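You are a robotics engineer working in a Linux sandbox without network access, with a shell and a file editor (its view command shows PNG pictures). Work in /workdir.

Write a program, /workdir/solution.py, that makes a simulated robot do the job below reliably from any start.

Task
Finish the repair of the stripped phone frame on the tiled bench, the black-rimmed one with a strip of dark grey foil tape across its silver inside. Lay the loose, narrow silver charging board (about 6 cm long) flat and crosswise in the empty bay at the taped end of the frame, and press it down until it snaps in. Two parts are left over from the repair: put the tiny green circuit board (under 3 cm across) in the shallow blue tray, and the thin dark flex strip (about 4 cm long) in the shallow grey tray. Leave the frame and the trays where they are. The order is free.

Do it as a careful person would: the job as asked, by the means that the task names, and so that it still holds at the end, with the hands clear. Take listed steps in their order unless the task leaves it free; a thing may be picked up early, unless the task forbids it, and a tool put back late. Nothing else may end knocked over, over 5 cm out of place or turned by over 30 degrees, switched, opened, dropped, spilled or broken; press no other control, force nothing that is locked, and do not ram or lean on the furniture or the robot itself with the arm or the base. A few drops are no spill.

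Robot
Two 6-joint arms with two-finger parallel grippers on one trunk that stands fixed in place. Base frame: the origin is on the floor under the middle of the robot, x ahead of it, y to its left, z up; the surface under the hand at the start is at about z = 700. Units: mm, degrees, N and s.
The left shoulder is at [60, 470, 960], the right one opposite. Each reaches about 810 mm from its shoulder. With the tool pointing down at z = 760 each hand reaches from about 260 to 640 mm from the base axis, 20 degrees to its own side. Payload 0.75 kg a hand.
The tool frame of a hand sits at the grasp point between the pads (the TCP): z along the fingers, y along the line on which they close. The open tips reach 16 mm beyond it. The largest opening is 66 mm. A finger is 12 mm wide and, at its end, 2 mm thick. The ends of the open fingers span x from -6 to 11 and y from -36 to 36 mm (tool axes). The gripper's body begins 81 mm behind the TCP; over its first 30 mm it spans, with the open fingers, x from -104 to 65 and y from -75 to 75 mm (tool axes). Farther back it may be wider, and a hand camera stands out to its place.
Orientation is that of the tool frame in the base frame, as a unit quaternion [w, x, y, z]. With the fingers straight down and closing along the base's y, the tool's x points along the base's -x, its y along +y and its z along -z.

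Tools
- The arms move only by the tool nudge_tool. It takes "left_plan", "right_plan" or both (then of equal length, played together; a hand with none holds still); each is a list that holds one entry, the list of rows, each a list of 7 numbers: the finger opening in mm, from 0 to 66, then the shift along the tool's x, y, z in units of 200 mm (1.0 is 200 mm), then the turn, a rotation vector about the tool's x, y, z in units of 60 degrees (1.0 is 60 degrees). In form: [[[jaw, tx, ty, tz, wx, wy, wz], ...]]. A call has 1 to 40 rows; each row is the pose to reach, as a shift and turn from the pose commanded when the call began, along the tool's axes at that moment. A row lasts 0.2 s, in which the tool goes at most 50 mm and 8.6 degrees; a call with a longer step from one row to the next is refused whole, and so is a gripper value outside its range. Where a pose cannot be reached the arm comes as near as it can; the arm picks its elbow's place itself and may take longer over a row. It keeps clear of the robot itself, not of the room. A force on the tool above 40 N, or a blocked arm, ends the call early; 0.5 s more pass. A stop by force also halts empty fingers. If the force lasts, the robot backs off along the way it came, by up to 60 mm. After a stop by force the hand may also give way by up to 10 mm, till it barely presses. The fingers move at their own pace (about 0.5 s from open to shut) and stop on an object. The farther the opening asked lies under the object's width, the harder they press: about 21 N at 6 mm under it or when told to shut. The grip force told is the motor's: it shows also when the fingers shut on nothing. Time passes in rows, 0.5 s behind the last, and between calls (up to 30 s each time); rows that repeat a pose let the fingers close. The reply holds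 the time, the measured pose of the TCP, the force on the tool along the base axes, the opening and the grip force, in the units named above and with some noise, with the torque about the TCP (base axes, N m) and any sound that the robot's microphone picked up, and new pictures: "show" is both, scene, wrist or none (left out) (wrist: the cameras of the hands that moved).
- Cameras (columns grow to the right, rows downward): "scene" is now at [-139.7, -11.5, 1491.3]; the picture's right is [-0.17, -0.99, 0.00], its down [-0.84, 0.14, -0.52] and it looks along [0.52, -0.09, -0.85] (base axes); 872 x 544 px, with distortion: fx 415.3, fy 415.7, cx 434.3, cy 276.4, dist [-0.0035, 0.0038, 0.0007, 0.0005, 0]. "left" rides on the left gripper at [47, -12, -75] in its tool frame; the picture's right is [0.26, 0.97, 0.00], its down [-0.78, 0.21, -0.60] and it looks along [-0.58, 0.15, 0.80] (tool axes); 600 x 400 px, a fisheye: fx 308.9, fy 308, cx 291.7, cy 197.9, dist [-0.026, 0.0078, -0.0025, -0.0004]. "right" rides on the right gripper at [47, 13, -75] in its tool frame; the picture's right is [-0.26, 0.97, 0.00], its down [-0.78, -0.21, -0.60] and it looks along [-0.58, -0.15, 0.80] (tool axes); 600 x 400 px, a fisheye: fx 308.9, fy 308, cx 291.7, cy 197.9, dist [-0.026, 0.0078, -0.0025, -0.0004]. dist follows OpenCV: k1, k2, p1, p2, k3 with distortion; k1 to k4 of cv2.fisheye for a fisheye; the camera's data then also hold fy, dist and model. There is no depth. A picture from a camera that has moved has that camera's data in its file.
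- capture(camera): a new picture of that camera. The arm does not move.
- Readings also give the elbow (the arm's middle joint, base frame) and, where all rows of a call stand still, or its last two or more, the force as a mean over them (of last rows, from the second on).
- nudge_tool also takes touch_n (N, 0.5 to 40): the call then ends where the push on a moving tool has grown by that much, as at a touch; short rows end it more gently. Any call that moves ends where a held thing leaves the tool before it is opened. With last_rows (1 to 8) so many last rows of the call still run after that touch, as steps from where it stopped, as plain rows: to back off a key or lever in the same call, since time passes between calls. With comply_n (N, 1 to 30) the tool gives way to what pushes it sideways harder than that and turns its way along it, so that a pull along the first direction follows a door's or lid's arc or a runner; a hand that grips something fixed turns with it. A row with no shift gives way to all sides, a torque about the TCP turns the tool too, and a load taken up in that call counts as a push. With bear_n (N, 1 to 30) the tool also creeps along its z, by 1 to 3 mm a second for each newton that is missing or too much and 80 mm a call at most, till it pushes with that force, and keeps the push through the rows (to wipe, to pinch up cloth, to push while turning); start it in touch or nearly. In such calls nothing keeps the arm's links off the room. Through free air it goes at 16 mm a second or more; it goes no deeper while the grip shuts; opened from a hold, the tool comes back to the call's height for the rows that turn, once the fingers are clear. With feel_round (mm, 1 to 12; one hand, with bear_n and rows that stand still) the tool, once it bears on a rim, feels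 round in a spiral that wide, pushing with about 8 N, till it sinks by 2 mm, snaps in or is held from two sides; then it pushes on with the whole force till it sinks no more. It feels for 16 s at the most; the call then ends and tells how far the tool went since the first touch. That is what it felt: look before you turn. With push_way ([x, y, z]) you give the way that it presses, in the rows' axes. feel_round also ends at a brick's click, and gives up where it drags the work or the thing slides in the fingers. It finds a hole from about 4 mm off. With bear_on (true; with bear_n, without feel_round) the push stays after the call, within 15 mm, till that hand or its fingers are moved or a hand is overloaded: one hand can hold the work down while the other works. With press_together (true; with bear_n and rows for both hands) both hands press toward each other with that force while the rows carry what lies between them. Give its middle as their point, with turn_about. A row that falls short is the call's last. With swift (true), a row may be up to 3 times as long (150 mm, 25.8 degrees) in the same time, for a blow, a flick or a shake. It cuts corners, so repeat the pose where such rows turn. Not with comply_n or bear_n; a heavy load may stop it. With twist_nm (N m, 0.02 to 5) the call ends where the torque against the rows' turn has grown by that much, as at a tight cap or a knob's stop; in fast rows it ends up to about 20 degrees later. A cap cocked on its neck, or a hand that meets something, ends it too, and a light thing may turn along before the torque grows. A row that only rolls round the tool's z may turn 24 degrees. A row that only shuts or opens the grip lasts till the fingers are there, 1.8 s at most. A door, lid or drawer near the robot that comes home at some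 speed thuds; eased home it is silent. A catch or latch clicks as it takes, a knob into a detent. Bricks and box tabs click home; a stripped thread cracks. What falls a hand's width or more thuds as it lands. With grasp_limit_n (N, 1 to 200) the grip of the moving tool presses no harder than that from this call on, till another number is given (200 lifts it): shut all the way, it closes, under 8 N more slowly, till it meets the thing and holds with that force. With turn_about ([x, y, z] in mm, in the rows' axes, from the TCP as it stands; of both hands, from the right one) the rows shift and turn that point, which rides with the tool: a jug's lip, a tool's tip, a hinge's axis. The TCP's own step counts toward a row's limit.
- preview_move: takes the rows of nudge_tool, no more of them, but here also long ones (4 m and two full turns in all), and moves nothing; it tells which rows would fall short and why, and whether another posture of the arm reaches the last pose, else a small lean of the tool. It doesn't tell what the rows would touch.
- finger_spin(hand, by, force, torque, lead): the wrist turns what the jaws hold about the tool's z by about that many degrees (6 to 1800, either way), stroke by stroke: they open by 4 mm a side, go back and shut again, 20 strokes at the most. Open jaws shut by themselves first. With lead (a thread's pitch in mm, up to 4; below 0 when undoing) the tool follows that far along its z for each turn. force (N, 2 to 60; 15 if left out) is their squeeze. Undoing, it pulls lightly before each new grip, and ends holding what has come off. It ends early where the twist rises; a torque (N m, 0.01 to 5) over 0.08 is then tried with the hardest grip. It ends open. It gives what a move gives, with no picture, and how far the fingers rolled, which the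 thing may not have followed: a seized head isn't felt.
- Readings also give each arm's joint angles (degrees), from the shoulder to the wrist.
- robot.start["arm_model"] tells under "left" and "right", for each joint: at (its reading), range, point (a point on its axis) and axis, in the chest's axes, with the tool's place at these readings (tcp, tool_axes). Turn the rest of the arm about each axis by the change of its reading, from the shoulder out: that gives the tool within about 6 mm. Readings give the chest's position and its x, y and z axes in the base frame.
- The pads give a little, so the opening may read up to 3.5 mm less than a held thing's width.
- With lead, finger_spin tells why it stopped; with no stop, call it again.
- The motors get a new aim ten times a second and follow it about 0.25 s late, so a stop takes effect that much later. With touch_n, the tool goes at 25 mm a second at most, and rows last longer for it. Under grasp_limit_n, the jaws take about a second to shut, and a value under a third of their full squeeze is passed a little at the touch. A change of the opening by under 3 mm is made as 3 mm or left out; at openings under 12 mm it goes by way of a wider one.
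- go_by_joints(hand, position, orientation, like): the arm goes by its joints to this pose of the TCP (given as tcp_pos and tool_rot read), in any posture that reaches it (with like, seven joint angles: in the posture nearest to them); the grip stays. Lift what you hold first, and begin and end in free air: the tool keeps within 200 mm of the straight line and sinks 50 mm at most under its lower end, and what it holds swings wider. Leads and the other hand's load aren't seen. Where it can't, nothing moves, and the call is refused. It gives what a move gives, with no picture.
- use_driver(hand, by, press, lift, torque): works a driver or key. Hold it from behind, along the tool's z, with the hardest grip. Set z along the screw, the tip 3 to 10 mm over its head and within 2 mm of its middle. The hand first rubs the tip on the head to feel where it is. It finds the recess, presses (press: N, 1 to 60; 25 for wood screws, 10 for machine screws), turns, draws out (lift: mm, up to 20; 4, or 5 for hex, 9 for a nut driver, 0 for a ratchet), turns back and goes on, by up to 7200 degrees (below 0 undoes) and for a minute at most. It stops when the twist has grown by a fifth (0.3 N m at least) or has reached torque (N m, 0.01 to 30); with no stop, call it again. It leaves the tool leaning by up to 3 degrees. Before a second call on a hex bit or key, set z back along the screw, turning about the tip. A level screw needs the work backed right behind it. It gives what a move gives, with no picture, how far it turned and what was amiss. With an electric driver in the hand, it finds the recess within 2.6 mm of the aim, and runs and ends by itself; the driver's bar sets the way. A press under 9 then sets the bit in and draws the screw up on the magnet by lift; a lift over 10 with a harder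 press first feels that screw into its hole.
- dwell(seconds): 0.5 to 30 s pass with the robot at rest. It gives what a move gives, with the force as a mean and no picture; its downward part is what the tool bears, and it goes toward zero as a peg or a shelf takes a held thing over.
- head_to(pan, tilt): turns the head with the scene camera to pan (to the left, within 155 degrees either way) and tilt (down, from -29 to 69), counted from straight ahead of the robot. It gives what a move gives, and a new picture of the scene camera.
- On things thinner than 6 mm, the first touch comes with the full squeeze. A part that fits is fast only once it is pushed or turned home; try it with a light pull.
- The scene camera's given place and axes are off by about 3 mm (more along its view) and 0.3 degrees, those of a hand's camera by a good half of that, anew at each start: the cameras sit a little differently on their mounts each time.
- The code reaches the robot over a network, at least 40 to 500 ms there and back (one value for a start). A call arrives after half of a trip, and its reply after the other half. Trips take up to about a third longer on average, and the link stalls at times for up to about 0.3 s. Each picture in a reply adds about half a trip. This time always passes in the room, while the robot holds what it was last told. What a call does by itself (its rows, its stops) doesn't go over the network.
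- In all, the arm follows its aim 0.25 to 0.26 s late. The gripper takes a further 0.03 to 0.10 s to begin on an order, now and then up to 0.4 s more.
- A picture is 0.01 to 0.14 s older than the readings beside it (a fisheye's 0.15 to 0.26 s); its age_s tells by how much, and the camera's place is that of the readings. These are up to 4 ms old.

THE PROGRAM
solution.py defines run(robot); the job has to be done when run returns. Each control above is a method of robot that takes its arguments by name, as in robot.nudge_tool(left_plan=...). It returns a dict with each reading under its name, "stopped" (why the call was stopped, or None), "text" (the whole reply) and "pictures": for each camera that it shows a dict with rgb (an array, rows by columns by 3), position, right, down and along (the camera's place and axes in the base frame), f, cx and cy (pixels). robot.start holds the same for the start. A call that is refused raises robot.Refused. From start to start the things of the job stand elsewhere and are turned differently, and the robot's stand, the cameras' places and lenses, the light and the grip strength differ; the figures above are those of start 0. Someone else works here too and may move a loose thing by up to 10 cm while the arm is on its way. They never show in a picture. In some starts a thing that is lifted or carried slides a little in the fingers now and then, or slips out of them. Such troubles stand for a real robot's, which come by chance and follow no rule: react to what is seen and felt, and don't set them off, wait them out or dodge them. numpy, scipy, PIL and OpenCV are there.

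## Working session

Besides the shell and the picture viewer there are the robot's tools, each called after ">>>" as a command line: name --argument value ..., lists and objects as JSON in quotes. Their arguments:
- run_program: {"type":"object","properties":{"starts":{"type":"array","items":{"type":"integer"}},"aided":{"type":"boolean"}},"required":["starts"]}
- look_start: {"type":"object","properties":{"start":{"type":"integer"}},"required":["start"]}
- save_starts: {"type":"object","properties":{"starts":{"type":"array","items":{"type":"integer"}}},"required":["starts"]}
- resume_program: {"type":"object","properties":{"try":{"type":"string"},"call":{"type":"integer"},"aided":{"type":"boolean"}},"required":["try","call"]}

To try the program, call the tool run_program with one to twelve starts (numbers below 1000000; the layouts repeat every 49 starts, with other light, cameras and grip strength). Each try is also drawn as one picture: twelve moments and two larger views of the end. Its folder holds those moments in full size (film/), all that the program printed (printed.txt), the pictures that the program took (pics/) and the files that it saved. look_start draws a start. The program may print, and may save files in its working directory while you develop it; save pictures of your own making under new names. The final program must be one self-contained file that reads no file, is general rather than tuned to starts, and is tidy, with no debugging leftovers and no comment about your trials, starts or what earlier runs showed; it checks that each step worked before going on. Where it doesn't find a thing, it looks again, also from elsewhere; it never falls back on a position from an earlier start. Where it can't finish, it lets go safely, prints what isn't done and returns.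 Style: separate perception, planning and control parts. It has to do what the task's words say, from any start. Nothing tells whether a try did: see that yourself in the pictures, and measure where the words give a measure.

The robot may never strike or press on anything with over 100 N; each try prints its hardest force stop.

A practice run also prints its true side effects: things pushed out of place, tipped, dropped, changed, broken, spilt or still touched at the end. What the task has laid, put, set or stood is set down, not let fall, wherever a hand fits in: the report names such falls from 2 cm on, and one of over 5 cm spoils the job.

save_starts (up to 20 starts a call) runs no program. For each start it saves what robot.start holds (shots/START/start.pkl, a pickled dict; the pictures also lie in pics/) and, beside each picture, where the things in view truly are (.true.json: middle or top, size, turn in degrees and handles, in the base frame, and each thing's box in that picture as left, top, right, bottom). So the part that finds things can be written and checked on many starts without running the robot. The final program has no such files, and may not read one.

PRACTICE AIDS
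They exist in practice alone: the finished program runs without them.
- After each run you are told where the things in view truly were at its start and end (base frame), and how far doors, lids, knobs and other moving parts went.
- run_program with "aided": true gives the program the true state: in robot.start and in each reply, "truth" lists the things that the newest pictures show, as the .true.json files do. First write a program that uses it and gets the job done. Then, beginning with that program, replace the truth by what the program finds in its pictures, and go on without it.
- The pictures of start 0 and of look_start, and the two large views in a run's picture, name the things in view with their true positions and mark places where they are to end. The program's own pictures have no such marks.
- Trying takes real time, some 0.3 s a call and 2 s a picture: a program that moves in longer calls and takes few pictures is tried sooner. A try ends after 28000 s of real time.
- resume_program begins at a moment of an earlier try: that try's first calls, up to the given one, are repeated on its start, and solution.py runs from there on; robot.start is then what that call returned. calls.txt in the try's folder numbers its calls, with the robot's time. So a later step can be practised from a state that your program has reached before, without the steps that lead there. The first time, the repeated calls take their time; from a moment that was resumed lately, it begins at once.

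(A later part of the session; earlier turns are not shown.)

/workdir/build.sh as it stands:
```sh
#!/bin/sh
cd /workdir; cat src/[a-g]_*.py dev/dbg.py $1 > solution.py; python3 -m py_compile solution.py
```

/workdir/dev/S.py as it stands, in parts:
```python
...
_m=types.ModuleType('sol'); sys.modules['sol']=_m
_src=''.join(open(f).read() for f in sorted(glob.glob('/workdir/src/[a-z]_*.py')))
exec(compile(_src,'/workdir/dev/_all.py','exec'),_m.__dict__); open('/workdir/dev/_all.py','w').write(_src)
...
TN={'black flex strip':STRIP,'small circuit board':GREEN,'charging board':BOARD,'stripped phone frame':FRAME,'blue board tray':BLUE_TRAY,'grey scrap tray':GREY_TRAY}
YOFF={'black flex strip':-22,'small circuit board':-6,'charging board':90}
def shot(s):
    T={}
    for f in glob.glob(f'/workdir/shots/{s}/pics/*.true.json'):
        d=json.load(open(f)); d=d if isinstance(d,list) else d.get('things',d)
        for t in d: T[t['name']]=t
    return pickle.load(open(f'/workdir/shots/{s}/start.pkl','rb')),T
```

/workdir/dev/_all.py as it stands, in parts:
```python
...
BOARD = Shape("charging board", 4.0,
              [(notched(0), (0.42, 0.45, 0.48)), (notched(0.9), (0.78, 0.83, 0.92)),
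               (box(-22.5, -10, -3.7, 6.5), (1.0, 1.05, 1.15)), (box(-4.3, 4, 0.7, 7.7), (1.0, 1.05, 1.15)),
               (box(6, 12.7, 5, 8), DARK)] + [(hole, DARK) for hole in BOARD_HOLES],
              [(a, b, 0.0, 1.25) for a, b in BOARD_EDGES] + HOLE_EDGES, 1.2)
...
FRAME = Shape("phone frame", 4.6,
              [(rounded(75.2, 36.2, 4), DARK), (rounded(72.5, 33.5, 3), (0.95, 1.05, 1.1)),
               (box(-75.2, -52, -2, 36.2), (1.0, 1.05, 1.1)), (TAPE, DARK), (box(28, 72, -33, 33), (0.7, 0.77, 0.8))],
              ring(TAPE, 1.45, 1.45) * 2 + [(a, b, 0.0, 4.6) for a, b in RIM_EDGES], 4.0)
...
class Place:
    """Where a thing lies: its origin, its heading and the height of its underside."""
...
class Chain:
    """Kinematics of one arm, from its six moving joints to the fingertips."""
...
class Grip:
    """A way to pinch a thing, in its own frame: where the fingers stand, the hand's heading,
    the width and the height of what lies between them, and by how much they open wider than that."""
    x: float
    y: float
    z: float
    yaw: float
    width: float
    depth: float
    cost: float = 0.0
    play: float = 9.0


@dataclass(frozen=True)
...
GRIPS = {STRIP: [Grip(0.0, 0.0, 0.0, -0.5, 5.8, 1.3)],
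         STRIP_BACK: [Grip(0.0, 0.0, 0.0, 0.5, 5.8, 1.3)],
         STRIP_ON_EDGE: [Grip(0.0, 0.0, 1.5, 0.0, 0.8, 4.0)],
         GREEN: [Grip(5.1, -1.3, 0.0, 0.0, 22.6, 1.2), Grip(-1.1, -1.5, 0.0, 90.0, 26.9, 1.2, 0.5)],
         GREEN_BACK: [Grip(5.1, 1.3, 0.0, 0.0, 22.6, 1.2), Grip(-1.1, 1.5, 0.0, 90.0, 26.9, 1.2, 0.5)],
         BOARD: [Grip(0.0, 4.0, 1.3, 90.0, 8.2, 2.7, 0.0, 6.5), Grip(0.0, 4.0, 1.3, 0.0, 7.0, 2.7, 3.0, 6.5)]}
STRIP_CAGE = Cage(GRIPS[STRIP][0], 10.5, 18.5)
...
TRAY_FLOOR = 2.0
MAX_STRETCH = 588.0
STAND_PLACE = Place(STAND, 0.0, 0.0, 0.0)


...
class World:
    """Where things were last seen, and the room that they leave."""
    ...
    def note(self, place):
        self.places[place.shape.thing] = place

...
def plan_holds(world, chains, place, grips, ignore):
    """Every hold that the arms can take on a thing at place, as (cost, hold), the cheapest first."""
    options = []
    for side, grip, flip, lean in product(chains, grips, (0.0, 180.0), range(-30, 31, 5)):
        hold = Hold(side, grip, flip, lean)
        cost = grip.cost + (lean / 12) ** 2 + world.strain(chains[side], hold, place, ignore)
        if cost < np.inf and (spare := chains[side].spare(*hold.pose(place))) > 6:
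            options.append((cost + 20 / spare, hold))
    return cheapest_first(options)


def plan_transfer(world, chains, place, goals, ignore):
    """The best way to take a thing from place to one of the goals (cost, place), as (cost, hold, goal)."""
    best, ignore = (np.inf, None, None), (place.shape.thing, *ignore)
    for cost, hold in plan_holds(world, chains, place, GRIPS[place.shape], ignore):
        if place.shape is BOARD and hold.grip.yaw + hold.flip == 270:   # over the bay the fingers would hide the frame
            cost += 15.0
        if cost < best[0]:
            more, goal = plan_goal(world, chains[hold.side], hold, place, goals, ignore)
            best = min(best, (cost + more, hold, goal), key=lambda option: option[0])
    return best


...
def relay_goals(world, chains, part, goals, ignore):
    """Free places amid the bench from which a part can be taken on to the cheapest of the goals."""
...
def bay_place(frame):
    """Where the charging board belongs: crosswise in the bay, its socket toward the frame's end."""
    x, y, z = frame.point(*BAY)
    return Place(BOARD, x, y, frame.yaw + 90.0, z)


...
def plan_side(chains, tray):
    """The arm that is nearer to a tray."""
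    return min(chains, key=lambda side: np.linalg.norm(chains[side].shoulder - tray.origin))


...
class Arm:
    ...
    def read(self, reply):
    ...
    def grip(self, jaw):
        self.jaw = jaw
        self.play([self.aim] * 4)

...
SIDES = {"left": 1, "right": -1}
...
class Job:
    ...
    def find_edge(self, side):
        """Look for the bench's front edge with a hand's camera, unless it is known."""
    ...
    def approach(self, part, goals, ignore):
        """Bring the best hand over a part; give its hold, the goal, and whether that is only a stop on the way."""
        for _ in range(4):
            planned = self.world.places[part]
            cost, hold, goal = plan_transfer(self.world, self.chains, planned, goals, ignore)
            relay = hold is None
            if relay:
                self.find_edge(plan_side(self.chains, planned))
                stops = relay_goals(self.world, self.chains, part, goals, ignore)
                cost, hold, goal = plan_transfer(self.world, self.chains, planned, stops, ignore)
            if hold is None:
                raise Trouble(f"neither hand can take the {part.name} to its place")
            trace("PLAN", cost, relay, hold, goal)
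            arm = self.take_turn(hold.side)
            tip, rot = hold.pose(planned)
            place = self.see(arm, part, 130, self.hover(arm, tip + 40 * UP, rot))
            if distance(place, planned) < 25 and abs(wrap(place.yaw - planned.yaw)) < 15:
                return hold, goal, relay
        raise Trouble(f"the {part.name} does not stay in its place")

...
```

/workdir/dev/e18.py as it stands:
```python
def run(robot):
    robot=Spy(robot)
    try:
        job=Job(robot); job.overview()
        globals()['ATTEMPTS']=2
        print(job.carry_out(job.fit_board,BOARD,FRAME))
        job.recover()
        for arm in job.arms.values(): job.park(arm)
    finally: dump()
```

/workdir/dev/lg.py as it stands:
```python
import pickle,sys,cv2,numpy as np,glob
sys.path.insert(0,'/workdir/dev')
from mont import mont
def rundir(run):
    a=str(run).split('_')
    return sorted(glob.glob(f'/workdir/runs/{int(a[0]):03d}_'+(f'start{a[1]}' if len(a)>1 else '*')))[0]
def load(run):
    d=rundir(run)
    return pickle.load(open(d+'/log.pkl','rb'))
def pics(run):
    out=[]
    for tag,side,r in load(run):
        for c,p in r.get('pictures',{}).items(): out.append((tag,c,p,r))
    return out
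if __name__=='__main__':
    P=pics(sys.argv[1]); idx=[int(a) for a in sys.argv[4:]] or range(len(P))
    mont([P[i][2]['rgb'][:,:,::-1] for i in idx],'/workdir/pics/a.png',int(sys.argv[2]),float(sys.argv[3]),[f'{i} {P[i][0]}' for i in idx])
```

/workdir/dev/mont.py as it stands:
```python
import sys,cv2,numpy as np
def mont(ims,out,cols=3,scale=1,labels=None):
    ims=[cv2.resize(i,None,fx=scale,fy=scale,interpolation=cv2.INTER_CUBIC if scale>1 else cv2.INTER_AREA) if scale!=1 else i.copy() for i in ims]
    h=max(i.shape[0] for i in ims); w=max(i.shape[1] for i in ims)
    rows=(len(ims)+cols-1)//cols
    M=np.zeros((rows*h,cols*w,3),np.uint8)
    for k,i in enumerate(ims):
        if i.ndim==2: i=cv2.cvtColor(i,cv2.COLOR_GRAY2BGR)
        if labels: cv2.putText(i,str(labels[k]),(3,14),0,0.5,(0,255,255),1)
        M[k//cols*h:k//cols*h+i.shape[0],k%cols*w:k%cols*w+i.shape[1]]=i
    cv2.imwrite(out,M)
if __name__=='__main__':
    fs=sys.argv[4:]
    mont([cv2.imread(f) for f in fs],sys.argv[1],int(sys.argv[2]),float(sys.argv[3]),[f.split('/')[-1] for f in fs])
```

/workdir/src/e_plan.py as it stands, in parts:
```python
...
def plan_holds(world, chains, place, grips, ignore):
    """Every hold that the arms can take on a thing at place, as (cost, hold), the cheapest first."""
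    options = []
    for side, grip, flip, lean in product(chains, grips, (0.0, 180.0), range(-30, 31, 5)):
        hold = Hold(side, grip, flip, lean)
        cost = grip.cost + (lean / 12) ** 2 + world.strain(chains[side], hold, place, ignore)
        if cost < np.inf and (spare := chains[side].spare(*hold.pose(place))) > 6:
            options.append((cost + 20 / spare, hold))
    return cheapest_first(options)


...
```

```bash
cd /workdir/dev; cat > t13.py <<'EOF'
from S import *
st,T=shot(0); ch={k:Chain(k,st) for k in SIDES}; print(ch['left'].limits.T)
rows=[]
for s in range(20):
    st,T=shot(s); f=T['stripped phone frame']; line=''
    for yaw in list(range(0,360,15))+[f['yaw']]:
        W=World(); F=Place(FRAME,*f['centre'][:2],yaw); bay=bay_place(F); o={}
        for c,h in plan_holds(W,ch,bay,GRIPS[BOARD],(BOARD,FRAME)): o.setdefault((h.grip.yaw,h.flip if h.grip.yaw else 0),(c-h.grip.cost,h))
        line+=' '*(yaw is f['yaw'])+('.' if (90,0) in o and o[90,0][0]<12 else 'o' if (90,0) in o else 'F' if (90,180) in o else 'G' if o else 'X')
    print(s,f['centre'][:2],line,[(k,round(v[0],1),v[1].side[0],v[1].lean) for k,v in o.items()])
EOF
python3 t13.py | sed 's/np.float64(\([^)]*\))/\1/g'
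```

```text
[[-175. -104.    2. -175. -105. -175.]
 [ 175.   70.  178.  175.  126.  175.]]
0 [500.0, 3.0] ...F...GGGXXXXXGGG...F.. . [((90.0, 0.0), 6.0, 'l', -20), ((90.0, 180.0), 6.1, 'l', 20), ((0.0, 0), 5.0, 'l', -20)]
1 [474.0, -17.0] ........GGGXXXGGGG...... . [((90.0, 0.0), 2.8, 'l', -10), ((90.0, 180.0), 2.9, 'l', 10), ((0.0, 0), 4.0, 'r', 15)]
2 [433.0, -86.0] ...F.................... . [((90.0, 0.0), 0.8, 'r', 0), ((90.0, 180.0), 0.9, 'r', 0), ((0.0, 0), 0.8, 'r', 0)]
3 [425.0, 24.0] .............GGG........ . [((90.0, 0.0), 1.2, 'l', 0), ((90.0, 180.0), 1.3, 'l', 0), ((0.0, 0), 1.2, 'l', 0)]
4 [446.0, 4.0] ........GGGGXGGGG....... . [((90.0, 0.0), 2.3, 'l', -10), ((90.0, 180.0), 2.4, 'l', 10), ((0.0, 0), 2.1, 'l', -10)]
5 [496.0, -62.0] ........GGGGXXFXFXX..... . [((0.0, 0), 2.9, 'r', 10), ((90.0, 0.0), 7.3, 'l', -25), ((90.0, 180.0), 7.4, 'l', 25)]
6 [425.0, -32.0] ..........G............. . [((90.0, 0.0), 1.1, 'r', 0), ((90.0, 180.0), 1.1, 'r', 0), ((0.0, 0), 1.0, 'r', 0)]
7 [403.0, -36.0] ........................ . [((90.0, 0.0), 1.5, 'l', -5), ((90.0, 180.0), 1.6, 'l', 5), ((0.0, 0), 1.6, 'r', 5)]
8 [431.0, -6.0] .........GGGXGF......... G [((0.0, 0), 6.7, 'l', -25)]
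9 [414.0, -119.0] ...F.................... . [((90.0, 0.0), 0.9, 'r', 0), ((90.0, 180.0), 0.9, 'r', 0), ((0.0, 0), 0.9, 'r', 0)]
10 [413.0, 16.0] .............GG......... . [((0.0, 0), 6.5, 'l', -20), ((90.0, 180.0), 11.2, 'l', -30), ((90.0, 0.0), 11.3, 'l', 30)]
11 [487.0, 26.0] .......GGGXXXXGGG....F.. . [((90.0, 180.0), 3.2, 'r', 15), ((90.0, 0.0), 4.4, 'r', -15), ((0.0, 0), 8.0, 'l', -25)]
12 [497.0, -127.0] ........................ . [((90.0, 0.0), 2.4, 'r', 0), ((90.0, 180.0), 2.4, 'r', 0), ((0.0, 0), 1.6, 'r', 5)]
13 [412.0, -19.0] ..........GG............ . [((90.0, 180.0), 1.1, 'r', 0), ((90.0, 0.0), 2.1, 'r', -5), ((0.0, 0), 1.0, 'r', 0)]
14 [354.0, -51.0] ........................ . [((90.0, 180.0), 2.2, 'r', -10), ((90.0, 0.0), 2.3, 'r', 10), ((0.0, 0), 3.3, 'r', -10)]
15 [381.0, -30.0] ........................ . [((90.0, 0.0), 1.0, 'r', 0), ((90.0, 180.0), 1.0, 'r', 0), ((0.0, 0), 1.0, 'r', 0)]
16 [486.0, -24.0] ...F....GGGXXXXGGG...... . [((90.0, 0.0), 2.5, 'r', -10), ((90.0, 180.0), 2.6, 'r', 10), ((0.0, 0), 2.5, 'r', -10)]
17 [381.0, -132.0] ........................ . [((90.0, 180.0), 0.6, 'r', 0), ((90.0, 0.0), 0.9, 'r', -5), ((0.0, 0), 0.6, 'r', 0)]
18 [420.0, -69.0] ........................ . [((90.0, 180.0), 4.2, 'r', -15), ((90.0, 0.0), 4.4, 'r', 15), ((0.0, 0), 5.8, 'l', -20)]
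19 [413.0, -134.0] ........................ . [((90.0, 0.0), 0.9, 'r', 0), ((90.0, 180.0), 0.9, 'r', 0), ((0.0, 0), 0.9, 'r', 0)]
```

```bash
cd /workdir; sed -i 's/range(-30, 31, 5)):/range(-40, 41, 5)):/' src/e_plan.py; cd dev; sed -i 's/o\[90,0\]\[0\]<12/abs(o[90,0][1].lean)<=30/' t13.py; python3 t13.py | sed 's/np.float64(\([^)]*\))/\1/g' | awk '{print}' | cut -c1-150 | grep -v "^[0-9]* [^ ]* [^ ]* \.\{24\} \."
```

```text
[[-175. -104.    2. -175. -105. -175.]
 [ 175.   70.  178.  175.  126.  175.]]
0 [500.0, 3.0] ...o...GGGGXXXGGGG...o.. . [((90.0, 0.0), 6.0, 'l', -20), ((90.0, 180.0), 6.1, 'l', 20), ((0.0, 0), 5.0, 'l', -20)]
1 [474.0, -17.0] ........GGGGXXGGFG...... . [((90.0, 0.0), 2.8, 'l', -10), ((90.0, 180.0), 2.9, 'l', 10), ((0.0, 0), 4.0, 'r', 15)]
2 [433.0, -86.0] ...F.................... . [((90.0, 0.0), 0.8, 'r', 0), ((90.0, 180.0), 0.9, 'r', 0), ((0.0, 0), 0.8, 'r', 0)]
3 [425.0, 24.0] .............GGF........ . [((90.0, 0.0), 1.2, 'l', 0), ((90.0, 180.0), 1.3, 'l', 0), ((0.0, 0), 1.2, 'l', 0)]
4 [446.0, 4.0] ........oooGXGGoo....... . [((90.0, 0.0), 2.3, 'l', -10), ((90.0, 180.0), 2.4, 'l', 10), ((0.0, 0), 2.1, 'l', -10)]
5 [496.0, -62.0] ........GGGGXoooooX..... . [((0.0, 0), 2.9, 'r', 10), ((90.0, 0.0), 7.3, 'l', -25), ((90.0, 180.0), 7.4, 'l', 25)]
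6 [425.0, -32.0] ..........G............. . [((90.0, 0.0), 1.1, 'r', 0), ((90.0, 180.0), 1.1, 'r', 0), ((0.0, 0), 1.0, 'r', 0)]
8 [431.0, -6.0] .........ooGXoooo....... o [((0.0, 0), 6.7, 'l', -25), ((90.0, 180.0), 12.6, 'r', -35), ((90.0, 0.0), 12.8, 'r', 35)]
9 [414.0, -119.0] ...F.................... . [((90.0, 0.0), 0.9, 'r', 0), ((90.0, 180.0), 0.9, 'r', 0), ((0.0, 0), 0.9, 'r', 0)]
10 [413.0, 16.0] .............Go......... . [((0.0, 0), 6.5, 'l', -20), ((90.0, 180.0), 11.2, 'l', -30), ((90.0, 0.0), 11.3, 'l', 30)]
11 [487.0, 26.0] .......GGGGXXGGGG....F.. . [((90.0, 180.0), 3.2, 'r', 15), ((90.0, 0.0), 4.4, 'r', -15), ((0.0, 0), 8.0, 'l', -25)]
13 [412.0, -19.0] ..........oG............ . [((90.0, 180.0), 1.1, 'r', 0), ((90.0, 0.0), 2.1, 'r', -5), ((0.0, 0), 1.0, 'r', 0)]
16 [486.0, -24.0] ...F....GGGGXXGGGG...... . [((90.0, 0.0), 2.5, 'r', -10), ((90.0, 180.0), 2.6, 'r', 10), ((0.0, 0), 2.5, 'r', -10)]
```

```bash
cd /workdir; cat > dev/sub.py <<'EOF'
def sub(f,a,b,n=1):
    s=open(f).read(); assert s.count(a)>=1,(f,a)
    if n==1: assert s.count(a)==1,(f,a,s.count(a))
    open(f,'w').write(s.replace(a,b))
A,B,C,D,E,F,G=['/workdir/src/'+n+'.py' for n in ('a_head','b_shapes','c_percept','d_kin','e_plan','f_control','g_job')]
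EOF
cd dev; python3 - <<'EOF'
from sub import *
sub(E,'''        if place.shape is BOARD and hold.grip.yaw + hold.flip == 270:   # over the bay the fingers would hide the frame
            cost += 15.0
''','')
sub(E,'''    cost: float = 0.0
    play: float = 9.0
''','''    cost: float = 0.0
    flip_cost: float = 0.0
    play: float = 9.0
''')
sub(E,"         BOARD: [Grip(0.0, 4.0, 1.3, 90.0, 8.2, 2.7, 0.0, 6.5), Grip(0.0, 4.0, 1.3, 0.0, 7.0, 2.7, 3.0, 6.5)]}",
"""         BOARD: [Grip(0.0, 4.0, 1.3, 90.0, 8.2, 2.7, flip_cost=20.0, play=6.5),   # flipped, the fingers hide the frame
                 Grip(0.0, 4.0, 1.3, 0.0, 7.0, 2.7, 10.0, play=6.5)]}""")
sub(E,"cost = grip.cost + (lean / 12) ** 2","cost = grip.cost + grip.flip_cost * flip / 180 + (lean / 12) ** 2")
sub(G,'''            relay = hold is None
            if relay:
                self.find_edge(plan_side(self.chains, planned))
                stops = relay_goals(self.world, self.chains, part, goals, ignore)
                cost, hold, goal = plan_transfer(self.world, self.chains, planned, stops, ignore)
''','''            relay = False
            if cost > 2 * RELAY_COST:
                self.find_edge(plan_side(self.chains, planned))
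                stops = relay_goals(self.world, self.chains, part, goals, ignore)
                detour = plan_transfer(self.world, self.chains, planned, stops, ignore)
                if relay := detour[0] + RELAY_COST < cost:
                    cost, hold, goal = detour
''')
sub(E,"MAX_STRETCH = 588.0\n","MAX_STRETCH = 588.0\nRELAY_COST = 5.0           # of laying a part down on the way and taking it afresh\n")
EOF
cat > t11.py <<'EOF'
from S import *
import time
for s in range(20):
    st,T=shot(s)
    W=World(); t=time.time()
    for n,sh in TN.items():
        if n in T: W.note(Place(sh,*T[n]['centre'][:2],T[n]['yaw']+YOFF.get(n,0)))
    W.edge=T['empty red can']['centre'][0]-376 if 'empty red can' in T else 240
    ch={k:Chain(k,st) for k in SIDES}
    goals=[(0.0,bay_place(W.places[FRAME]))]; out=''
    for k in range(3):
        c,h,g=plan_transfer(W,ch,W.places[BOARD],goals,(FRAME,)); relay=False; c0=c
        if c>2*RELAY_COST:
            d=plan_transfer(W,ch,W.places[BOARD],relay_goals(W,ch,BOARD,goals,(FRAME,)),(FRAME,))
            if relay:=d[0]+RELAY_COST<c: c,h,g=d
        out+=f' | {c0:.1f} {c:.1f} {h and (h.side,h.grip.yaw,h.flip,h.lean)}'
        if not relay: break
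        W.note(g); out+=f'->({g.x:.0f},{g.y:.0f},{g.yaw:.0f})'
    print(s,W.edge,out,'%.1fs'%(time.time()-t))
EOF
python3 t11.py
```

```text
0 290.0  | 13.2 13.2 ('left', 90.0, 0.0, -15) 1.1s
1 190.0  | 3.9 3.9 ('left', 90.0, 0.0, -10) 0.2s
2 190.0  | 6.2 6.2 ('right', 90.0, 0.0, 15) 0.2s
3 190.0  | 2.2 2.2 ('left', 90.0, 0.0, 0) 0.2s
4 240.0  | 3.2 3.2 ('left', 90.0, 0.0, -10) 0.2s
5 190.0  | 8.5 8.5 ('left', 90.0, 0.0, -25) 0.2s
6 240  | 17.9 10.1 ('left', 90.0, 0.0, -25)->(310,-120,30) | 2.2 2.2 ('right', 90.0, 0.0, 0) 1.6s
7 190.0  | 2.7 2.7 ('left', 90.0, 0.0, -5) 0.2s
8 190.0  | 17.8 17.8 ('left', 0.0, 180.0, -25) 2.1s
9 190.0  | 5.3 5.3 ('right', 90.0, 0.0, 15) 0.3s
10 190.0  | 23.5 23.5 ('left', 90.0, 0.0, 30) 2.0s
11 240.0  | 26.1 10.2 ('left', 90.0, 0.0, 15)->(310,-40,210) | 5.6 5.6 ('right', 90.0, 0.0, -15) 1.4s
12 240.0  | 12.4 12.4 ('right', 90.0, 0.0, 20) 1.3s
13 190.0  | inf 5.1 ('left', 90.0, 0.0, -10)->(300,-40,0) | 4.1 4.1 ('right', 90.0, 0.0, -5) 2.4s
14 140.0  | 7.3 7.3 ('right', 90.0, 0.0, 20) 0.3s
15 190.0  | 6.1 6.1 ('right', 90.0, 0.0, 15) 0.3s
16 240.0  | 19.6 5.9 ('left', 90.0, 0.0, 5)->(310,0,180) | 3.9 3.9 ('right', 90.0, 0.0, -10) 2.1s
17 190.0  | 6.4 6.4 ('right', 90.0, 0.0, 15) 0.3s
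18 190.0  | 6.1 6.1 ('right', 90.0, 0.0, 20) 0.3s
19 140.0  | 3.4 3.4 ('right', 90.0, 0.0, 10) 0.3s
```

```bash
cd /workdir; sed -i "s/\['ATTEMPTS'\]=2/['ATTEMPTS']=3/" dev/e18.py; ./build.sh dev/e18.py
```

```text
(no output)
```

>>> run_program --starts '[5,8,10,11,13,7]' --aided true

```text
start 5: the program ran to its end; ended at 275 s after 126 calls; force stops 0; side effects: none; picture: runs/037_start5/film.png
truly, at the start (base frame, mm): stripped phone frame middle [496.0, -62.0, 703.0], turned -29.0 degrees; small circuit board middle [317.0, 104.0, 701.0], turned 99.0 degrees; board tray top [500.0, 120.0, 702.0], turned -90.0 degrees; black flex strip middle [336.0, -265.0, 701.0], turned -37.0 degrees; scrap tray top [489.0, -319.0, 702.0], turned -96.0 degrees; grey scrap tray middle [489.0, -319.0, 712.0], turned -96.0 degrees; blue board tray middle [500.0, 120.0, 712.0], turned -90.0 degrees; charging board middle [370.0, 30.0, 702.0], turned -90.0 degrees; foil tape tail middle [472.0, -26.0, 702.0], turned to 0.2 degrees (shut 0.0, open 100.0); foil tape tail middle [465.0, -40.0, 702.0], turned to -0.2 degrees (shut 0.0, open 100.0); foil tape strip middle [455.0, -58.0, 702.0], turned -29.0 degrees; empty red can middle [566.0, 354.0, 768.0], turned -132.0 degrees; white backlight panel middle [667.0, 226.0, 713.0], turned -128.0 degrees; small ivory phone shell middle [679.0, 201.0, 709.0], turned -95.0 degrees; half-peeled display middle [692.0, 254.0, 712.0], turned -122.0 degrees; black phone back cover middle [709.0, 167.0, 702.0], turned -52.0 degrees
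truly, at the end (base frame, mm): stripped phone frame middle [495.0, -62.0, 703.0], turned -29.0 degrees; small circuit board middle [317.0, 104.0, 701.0], turned 99.0 degrees; board tray top [500.0, 120.0, 702.0], turned -90.0 degrees; black flex strip middle [336.0, -265.0, 701.0], turned -37.0 degrees; scrap tray top [489.0, -319.0, 702.0], turned -96.0 degrees; empty red can middle [566.0, 354.0, 768.0], turned -132.0 degrees; grey scrap tray middle [489.0, -319.0, 712.0], turned -96.0 degrees; blue board tray middle [500.0, 120.0, 712.0], turned -90.0 degrees; foil tape strip middle [454.0, -58.0, 702.0], turned -29.0 degrees; charging board middle [440.0, -32.0, 704.0], turned -29.0 degrees; foil tape tail middle [464.0, -40.0, 702.0], turned to -0.2 degrees (shut 0.0, open 100.0); foil tape tail middle [472.0, -26.0, 702.0], turned to 0.2 degrees (shut 0.0, open 100.0); gold phone back cover middle [809.0, -318.0, 961.0], turned -147.0 degrees; far board catch middle [456.0, -4.0, 703.0], slid to -0.0 (shut 0.0, open 1.0); white backlight panel middle [667.0, 226.0, 713.0], turned -128.0 degrees
truly, parts that move: foil tape tail turns from 0 (shut) to 100 (open) degrees: 0.2 at the start, 0.2 to 0.2 on the way, 0.2 at the end; foil tape tail turns from 0 (shut) to 100 (open) degrees: -0.2 at the start, -0.2 to -0.2 on the way, -0.2 at the end; far board catch slides from 0 (shut) to 1 (open) mm: -0 at the start, -0 to -0 on the way, -0 at the end; near board catch slides from 0 (shut) to 1 (open) mm: -0 at the start, -0 to -0 on the way, -0 at the end; foil tape tail turns from 0 (shut) to 100 (open) degrees: -0.2 at the start, -0.2 to -0.2 on the way, -0.2 at the end; foil tape tail turns from 0 (shut) to 100 (open) degrees: -0.2 at the start, -0.2 to -0.2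 on the way, -0.2 at the end; foil tape tail turns from 0 (shut) to 100 (open) degrees: 0.2 at the start, 0.2 to 0.2 on the way, 0.2 at the end; foil tape tail turns from 0 (shut) to 100 (open) degrees: -0.2 at the start, -0.2 to -0.2 on the way, -0.2 at the end
None

start 8: the program ran to its end; ended at 266 s after 110 calls; force stops 0; side effects: none; picture: runs/037_start8/film.png
truly, at the start (base frame, mm): stripped phone frame middle [431.0, -6.0, 703.0], turned -157.0 degrees; small circuit board middle [310.0, 190.0, 701.0], turned 29.0 degrees; board tray top [496.0, 256.0, 702.0], turned -99.0 degrees; black flex strip middle [340.0, -128.0, 701.0], turned -65.0 degrees; scrap tray top [487.0, -215.0, 702.0], turned -51.0 degrees; charging board middle [370.0, 130.0, 702.0], turned -90.0 degrees; blue board tray middle [496.0, 256.0, 712.0], turned -99.0 degrees; foil tape strip middle [460.0, 24.0, 702.0], turned -157.0 degrees; foil tape tail middle [468.0, 5.0, 702.0], turned to -0.2 degrees (shut 0.0, open 100.0); grey scrap tray middle [487.0, -215.0, 712.0], turned -51.0 degrees; foil tape tail middle [474.0, -10.0, 702.0], turned to 0.2 degrees (shut 0.0, open 100.0); empty red can middle [566.0, 454.0, 768.0], turned -132.0 degrees; white backlight panel middle [667.0, 326.0, 713.0], turned -128.0 degrees; small ivory phone shell middle [679.0, 301.0, 709.0], turned -95.0 degrees; black phone back cover middle [709.0, 267.0, 702.0], turned -52.0 degrees; half-peeled display middle [692.0, 354.0, 712.0], turned -122.0 degrees
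truly, at the end (base frame, mm): stripped phone frame middle [432.0, -4.0, 703.0], turned -157.0 degrees; small circuit board middle [310.0, 190.0, 701.0], turned 29.0 degrees; board tray top [496.0, 256.0, 702.0], turned -99.0 degrees; black flex strip middle [340.0, -128.0, 701.0], turned -65.0 degrees; scrap tray top [487.0, -215.0, 702.0], turned -51.0 degrees; blue board tray middle [496.0, 256.0, 712.0], turned -99.0 degrees; grey scrap tray middle [487.0, -215.0, 712.0], turned -51.0 degrees; empty red can middle [566.0, 454.0, 768.0], turned -132.0 degrees; near board catch middle [477.0, 50.0, 703.0], slid to -0.0 (shut 0.0, open 1.0); foil tape strip middle [461.0, 26.0, 702.0], turned -157.0 degrees; charging board middle [490.0, 21.0, 704.0], turned -156.0 degrees; gold phone back cover middle [809.0, -218.0, 961.0], turned -147.0 degrees; foil tape tail middle [469.0, 8.0, 702.0], turned to -0.2 degrees (shut 0.0, open 100.0); foil tape tail middle [475.0, -7.0, 702.0], turned to 0.2 degrees (shut 0.0, open 100.0); far board catch middle [502.0, -8.0, 703.0], slid to -0.0 (shut 0.0, open 1.0)
truly, parts that move: foil tape tail turns from 0 (shut) to 100 (open) degrees: -0.2 at the start, -0.2 to -0.2 on the way, -0.2 at the end; foil tape tail turns from 0 (shut) to 100 (open) degrees: 0.2 at the start, 0.2 to 0.2 on the way, 0.2 at the end; near board catch slides from 0 (shut) to 1 (open) mm: -0 at the start, -0 to 0.7 on the way, -0 at the end; far board catch slides from 0 (shut) to 1 (open) mm: -0 at the start, -0 to 0.6 on the way, -0 at the end; foil tape tail turns from 0 (shut) to 100 (open) degrees: -0.2 at the start, -0.2 to -0.2 on the way, -0.2 at the end; foil tape tail turns from 0 (shut) to 100 (open) degrees: 0.2 at the start, 0.2 to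 0.2 on the way, 0.2 at the end; foil tape tail turns from 0 (shut) to 100 (open) degrees: -0.2 at the start, -0.2 to -0.2 on the way, -0.2 at the end; foil tape tail turns from 0 (shut) to 100 (open) degrees: 0.2 at the start, 0.2 to 0.2 on the way, 0.2 at the end
None

start 10: the program ran to its end; ended at 323 s after 124 calls; force stops 0; side effects: none; picture: runs/037_start10/film.png
truly, at the start (base frame, mm): stripped phone frame middle [413.0, 16.0, 703.0], turned -173.0 degrees; small circuit board middle [317.0, 232.0, 701.0], turned -97.0 degrees; board tray top [467.0, 216.0, 702.0], turned -174.0 degrees; black flex strip middle [331.0, -147.0, 701.0], turned 162.0 degrees; scrap tray top [489.0, -168.0, 702.0], turned -83.0 degrees; grey scrap tray middle [489.0, -168.0, 712.0], turned -83.0 degrees; foil tape tail middle [453.0, 1.0, 702.0], turned to 0.2 degrees (shut 0.0, open 100.0); foil tape tail middle [451.0, 17.0, 702.0], turned to -0.2 degrees (shut 0.0, open 100.0); charging board middle [370.0, 130.0, 702.0], turned -90.0 degrees; blue board tray middle [467.0, 216.0, 712.0], turned -174.0 degrees; foil tape strip middle [449.0, 36.0, 702.0], turned -173.0 degrees; empty red can middle [566.0, 454.0, 768.0], turned -132.0 degrees; white backlight panel middle [667.0, 326.0, 713.0], turned -128.0 degrees; gold phone back cover middle [809.0, -218.0, 961.0], turned -147.0 degrees; narrow charger lead tip middle [593.0, -443.0, 703.0], turned 179.0 degrees; small ivory phone shell middle [679.0, 301.0, 709.0], turned -95.0 degrees
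truly, at the end (base frame, mm): stripped phone frame middle [420.0, 13.0, 703.0], turned -174.0 degrees; small circuit board middle [317.0, 232.0, 701.0], turned -97.0 degrees; board tray top [468.0, 216.0, 702.0], turned -174.0 degrees; black flex strip middle [331.0, -147.0, 701.0], turned 162.0 degrees; scrap tray top [489.0, -168.0, 702.0], turned -83.0 degrees; blue board tray middle [468.0, 216.0, 712.0], turned -174.0 degrees; grey scrap tray middle [489.0, -168.0, 712.0], turned -83.0 degrees; empty red can middle [566.0, 454.0, 768.0], turned -132.0 degrees; near board catch middle [478.0, 51.0, 703.0], slid to -0.0 (shut 0.0, open 1.0); foil tape strip middle [456.0, 33.0, 702.0], turned -174.0 degrees; charging board middle [482.0, 20.0, 704.0], turned -174.0 degrees; foil tape tail middle [458.0, 13.0, 702.0], turned to -0.2 degrees (shut 0.0, open 100.0); gold phone back cover middle [809.0, -218.0, 961.0], turned -147.0 degrees; far board catch middle [485.0, -12.0, 703.0], slid to -0.0 (shut 0.0, open 1.0); foil tape tail middle [459.0, -3.0, 702.0], turned to 0.2 degrees (shut 0.0, open 100.0)
truly, parts that move: foil tape tail turns from 0 (shut) to 100 (open) degrees: 0.2 at the start, 0.2 to 0.2 on the way, 0.2 at the end; foil tape tail turns from 0 (shut) to 100 (open) degrees: -0.2 at the start, -0.2 to -0.2 on the way, -0.2 at the end; near board catch slides from 0 (shut) to 1 (open) mm: -0 at the start, -0 to 0.6 on the way, -0 at the end; far board catch slides from 0 (shut) to 1 (open) mm: -0 at the start, -0 to 0.8 on the way, -0 at the end; foil tape tail turns from 0 (shut) to 100 (open) degrees: -0.2 at the start, -0.2 to -0.2 on the way, -0.2 at the end; foil tape tail turns from 0 (shut) to 100 (open) degrees: -0.2 at the start, -0.2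 to -0.2 on the way, -0.2 at the end; foil tape tail turns from 0 (shut) to 100 (open) degrees: 0.2 at the start, 0.2 to 0.2 on the way, 0.2 at the end; foil tape tail turns from 0 (shut) to 100 (open) degrees: -0.2 at the start, -0.2 to -0.2 on the way, -0.2 at the end
None

start 11: the program ran to its end; ended at 315 s after 130 calls; force stops 0; side effects: none; picture: runs/037_start11/film.png
truly, at the start (base frame, mm): stripped phone frame middle [487.0, 26.0, 703.0], turned 57.0 degrees; small circuit board middle [313.0, 185.0, 701.0], turned 1.0 degrees; board tray top [511.0, 247.0, 702.0], turned 90.0 degrees; black flex strip middle [347.0, -203.0, 701.0], turned -123.0 degrees; scrap tray top [539.0, -307.0, 702.0], turned -178.0 degrees; blue board tray middle [511.0, 247.0, 712.0], turned 90.0 degrees; charging board middle [420.0, 130.0, 702.0], turned -90.0 degrees; foil tape strip middle [480.0, -15.0, 702.0], turned 57.0 degrees; foil tape tail middle [463.0, -4.0, 702.0], turned to -0.2 degrees (shut 0.0, open 100.0); foil tape tail middle [449.0, 5.0, 702.0], turned to 0.2 degrees (shut 0.0, open 100.0); grey scrap tray middle [539.0, -307.0, 712.0], turned -178.0 degrees; empty red can middle [616.0, 454.0, 768.0], turned -132.0 degrees; white backlight panel middle [717.0, 326.0, 713.0], turned -128.0 degrees; small ivory phone shell middle [729.0, 301.0, 709.0], turned -95.0 degrees; half-peeled display middle [742.0, 354.0, 712.0], turned -122.0 degrees; white tablet back cover middle [731.0, 372.0, 707.0], turned -89.0 degrees
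truly, at the end (base frame, mm): stripped phone frame middle [490.0, 24.0, 703.0], turned 55.0 degrees; small circuit board middle [313.0, 185.0, 701.0], turned 1.0 degrees; board tray top [511.0, 247.0, 702.0], turned 90.0 degrees; black flex strip middle [347.0, -203.0, 701.0], turned -123.0 degrees; scrap tray top [539.0, -307.0, 702.0], turned -178.0 degrees; blue board tray middle [511.0, 247.0, 712.0], turned 90.0 degrees; grey scrap tray middle [539.0, -307.0, 712.0], turned -178.0 degrees; charging board middle [454.0, -27.0, 704.0], turned 55.0 degrees; empty red can middle [616.0, 454.0, 768.0], turned -132.0 degrees; foil tape strip middle [481.0, -16.0, 702.0], turned 55.0 degrees; foil tape tail middle [465.0, -5.0, 702.0], turned to -0.2 degrees (shut 0.0, open 100.0); foil tape tail middle [451.0, 5.0, 702.0], turned to 0.2 degrees (shut 0.0, open 100.0)
truly, parts that move: foil tape tail turns from 0 (shut) to 100 (open) degrees: -0.2 at the start, -0.2 to -0.2 on the way, -0.2 at the end; foil tape tail turns from 0 (shut) to 100 (open) degrees: 0.2 at the start, 0.2 to 0.2 on the way, 0.2 at the end; far board catch slides from 0 (shut) to 1 (open) mm: -0 at the start, -0 to -0 on the way, -0 at the end; near board catch slides from 0 (shut) to 1 (open) mm: -0 at the start, -0 to -0 on the way, -0 at the end; foil tape tail turns from 0 (shut) to 100 (open) degrees: -0.2 at the start, -0.2 to -0.2 on the way, -0.2 at the end; foil tape tail turns from 0 (shut) to 100 (open) degrees: -0.2 at the start, -0.2 to -0.2 on the way, -0.2 at the end; foil tape tail turns from 0 (shut) to 100 (open) degrees: 0.2 at the start, 0.2 to 0.2 on the way, 0.2 at the end; foil tape tail turns from 0 (shut) to 100 (open) degrees: 0.2 at the start, 0.2 to 0.2 on the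 way, 0.2 at the end
None

start 13: the program ran to its end; ended at 260 s after 111 calls; force stops 0; side effects: none; picture: runs/037_start13/film.png
truly, at the start (base frame, mm): stripped phone frame middle [412.0, -19.0, 703.0], turned 64.0 degrees; small circuit board middle [342.0, 167.0, 701.0], turned 38.0 degrees; board tray top [440.0, 230.0, 702.0], turned -94.0 degrees; black flex strip middle [288.0, -182.0, 701.0], turned -177.0 degrees; scrap tray top [453.0, -323.0, 702.0], turned 32.0 degrees; blue board tray middle [440.0, 230.0, 712.0], turned -94.0 degrees; charging board middle [370.0, 80.0, 702.0], turned -90.0 degrees; grey scrap tray middle [453.0, -323.0, 712.0], turned 32.0 degrees; foil tape strip middle [410.0, -60.0, 702.0], turned 64.0 degrees; foil tape tail middle [392.0, -51.0, 702.0], turned to -0.2 degrees (shut 0.0, open 100.0); foil tape tail middle [377.0, -44.0, 702.0], turned to 0.2 degrees (shut 0.0, open 100.0); empty red can middle [566.0, 404.0, 768.0], turned -132.0 degrees; white backlight panel middle [667.0, 276.0, 713.0], turned -128.0 degrees; small ivory phone shell middle [679.0, 251.0, 709.0], turned -95.0 degrees; gold phone back cover middle [809.0, -268.0, 961.0], turned -147.0 degrees; half-peeled display middle [692.0, 304.0, 712.0], turned -122.0 degrees
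truly, at the end (base frame, mm): stripped phone frame middle [412.0, -21.0, 703.0], turned 63.0 degrees; small circuit board middle [342.0, 167.0, 701.0], turned 38.0 degrees; board tray top [440.0, 230.0, 702.0], turned -94.0 degrees; black flex strip middle [288.0, -182.0, 701.0], turned -177.0 degrees; scrap tray top [453.0, -323.0, 702.0], turned 32.0 degrees; blue board tray middle [440.0, 230.0, 712.0], turned -94.0 degrees; grey scrap tray middle [453.0, -323.0, 712.0], turned 32.0 degrees; empty red can middle [566.0, 404.0, 768.0], turned -132.0 degrees; charging board middle [384.0, -77.0, 704.0], turned 64.0 degrees; foil tape strip middle [409.0, -62.0, 702.0], turned 63.0 degrees; foil tape tail middle [392.0, -53.0, 702.0], turned to -0.2 degrees (shut 0.0, open 100.0); foil tape tail middle [377.0, -46.0, 702.0], turned to 0.2 degrees (shut 0.0, open 100.0); gold phone back cover middle [809.0, -268.0, 961.0], turned -147.0 degrees; white backlight panel middle [667.0, 276.0, 713.0], turned -128.0 degrees
truly, parts that move: foil tape tail turns from 0 (shut) to 100 (open) degrees: -0.2 at the start, -0.2 to -0.2 on the way, -0.2 at the end; foil tape tail turns from 0 (shut) to 100 (open) degrees: 0.2 at the start, 0.2 to 0.2 on the way, 0.2 at the end; curved tweezers arm turns from 0 (shut) to 4 (open) degrees: -0 at the start, -0 to -0 on the way, -0 at the end; far board catch slides from 0 (shut) to 1 (open) mm: -0 at the start, -0 to -0 on the way, -0 at the end; near board catch slides from 0 (shut) to 1 (open) mm: -0 at the start, -0 to 0.7 on the way, -0 at the end; foil tape tail turns from 0 (shut) to 100 (open) degrees: -0.2 at the start, -0.2 to -0.2 on the way, -0.2 at the end; foil tape tail turns from 0 (shut) to 100 (open) degrees: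 0.2 at the start, 0.2 to 0.2 on the way, 0.2 at the end; foil tape tail turns from 0 (shut) to 100 (open) degrees: -0.2 at the start, -0.2 to -0.2 on the way, -0.2 at the end
None

start 7: the program ran to its end; ended at 239 s after 96 calls; force stops 0; side effects: none; picture: runs/037_start7/film.png
truly, at the start (base frame, mm): stripped phone frame middle [403.0, -36.0, 703.0], turned -34.0 degrees; small circuit board middle [319.0, 261.0, 701.0], turned -48.0 degrees; board tray top [478.0, 253.0, 702.0], turned 2.0 degrees; black flex strip middle [280.0, -167.0, 701.0], turned 148.0 degrees; scrap tray top [432.0, -257.0, 702.0], turned -80.0 degrees; blue board tray middle [478.0, 253.0, 712.0], turned 2.0 degrees; grey scrap tray middle [432.0, -257.0, 712.0], turned -80.0 degrees; foil tape strip middle [362.0, -28.0, 702.0], turned -34.0 degrees; near board catch middle [333.0, -28.0, 703.0], slid to -0.0 (shut 0.0, open 1.0); foil tape tail middle [374.0, -12.0, 702.0], turned to -0.2 degrees (shut 0.0, open 100.0); empty red can middle [566.0, 404.0, 768.0], turned -132.0 degrees; foil tape tail middle [382.0, 2.0, 702.0], turned to 0.2 degrees (shut 0.0, open 100.0); charging board middle [370.0, 80.0, 702.0], turned -90.0 degrees; white backlight panel middle [667.0, 276.0, 713.0], turned -128.0 degrees; small ivory phone shell middle [679.0, 251.0, 709.0], turned -95.0 degrees; white tablet back cover middle [681.0, 322.0, 707.0], turned -89.0 degrees
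truly, at the end (base frame, mm): stripped phone frame middle [401.0, -37.0, 703.0], turned -32.0 degrees; small circuit board middle [319.0, 261.0, 701.0], turned -48.0 degrees; board tray top [478.0, 253.0, 702.0], turned 2.0 degrees; black flex strip middle [280.0, -167.0, 701.0], turned 148.0 degrees; scrap tray top [432.0, -257.0, 702.0], turned -80.0 degrees; grey scrap tray middle [432.0, -257.0, 712.0], turned -80.0 degrees; blue board tray middle [478.0, 253.0, 712.0], turned 2.0 degrees; empty red can middle [566.0, 404.0, 768.0], turned -132.0 degrees; foil tape strip middle [361.0, -30.0, 702.0], turned -32.0 degrees; near board catch middle [332.0, -30.0, 703.0], slid to -0.0 (shut 0.0, open 1.0); far board catch middle [366.0, 23.0, 703.0], slid to -0.0 (shut 0.0, open 1.0); foil tape tail middle [371.0, -13.0, 702.0], turned to -0.2 degrees (shut 0.0, open 100.0); gold phone back cover middle [809.0, -268.0, 961.0], turned -147.0 degrees; charging board middle [349.0, -4.0, 704.0], turned -33.0 degrees; foil tape tail middle [380.0, 0.0, 702.0], turned to 0.2 degrees (shut 0.0, open 100.0); white backlight panel middle [667.0, 276.0, 713.0], turned -128.0 degrees
truly, parts that move: near board catch slides from 0 (shut) to 1 (open) mm: -0 at the start, -0 to 0.7 on the way, -0 at the end; foil tape tail turns from 0 (shut) to 100 (open) degrees: -0.2 at the start, -0.2 to -0.2 on the way, -0.2 at the end; foil tape tail turns from 0 (shut) to 100 (open) degrees: 0.2 at the start, 0.2 to 0.2 on the way, 0.2 at the end; far board catch slides from 0 (shut) to 1 (open) mm: -0 at the start, -0 to -0 on the way, -0 at the end; foil tape tail turns from 0 (shut) to 100 (open) degrees: 0.2 at the start, 0.2 to 0.2 on the way, 0.2 at the end; foil tape tail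 turns from 0 (shut) to 100 (open) degrees: 0.2 at the start, 0.2 to 0.2 on the way, 0.2 at the end; foil tape tail turns from 0 (shut) to 100 (open) degrees: -0.2 at the start, -0.2 to -0.2 on the way, -0.2 at the end; foil tape tail turns from 0 (shut) to 100 (open) degrees: 0.2 at the start, 0.2 to 0.2 on the way, 0.2 at the end
None
```

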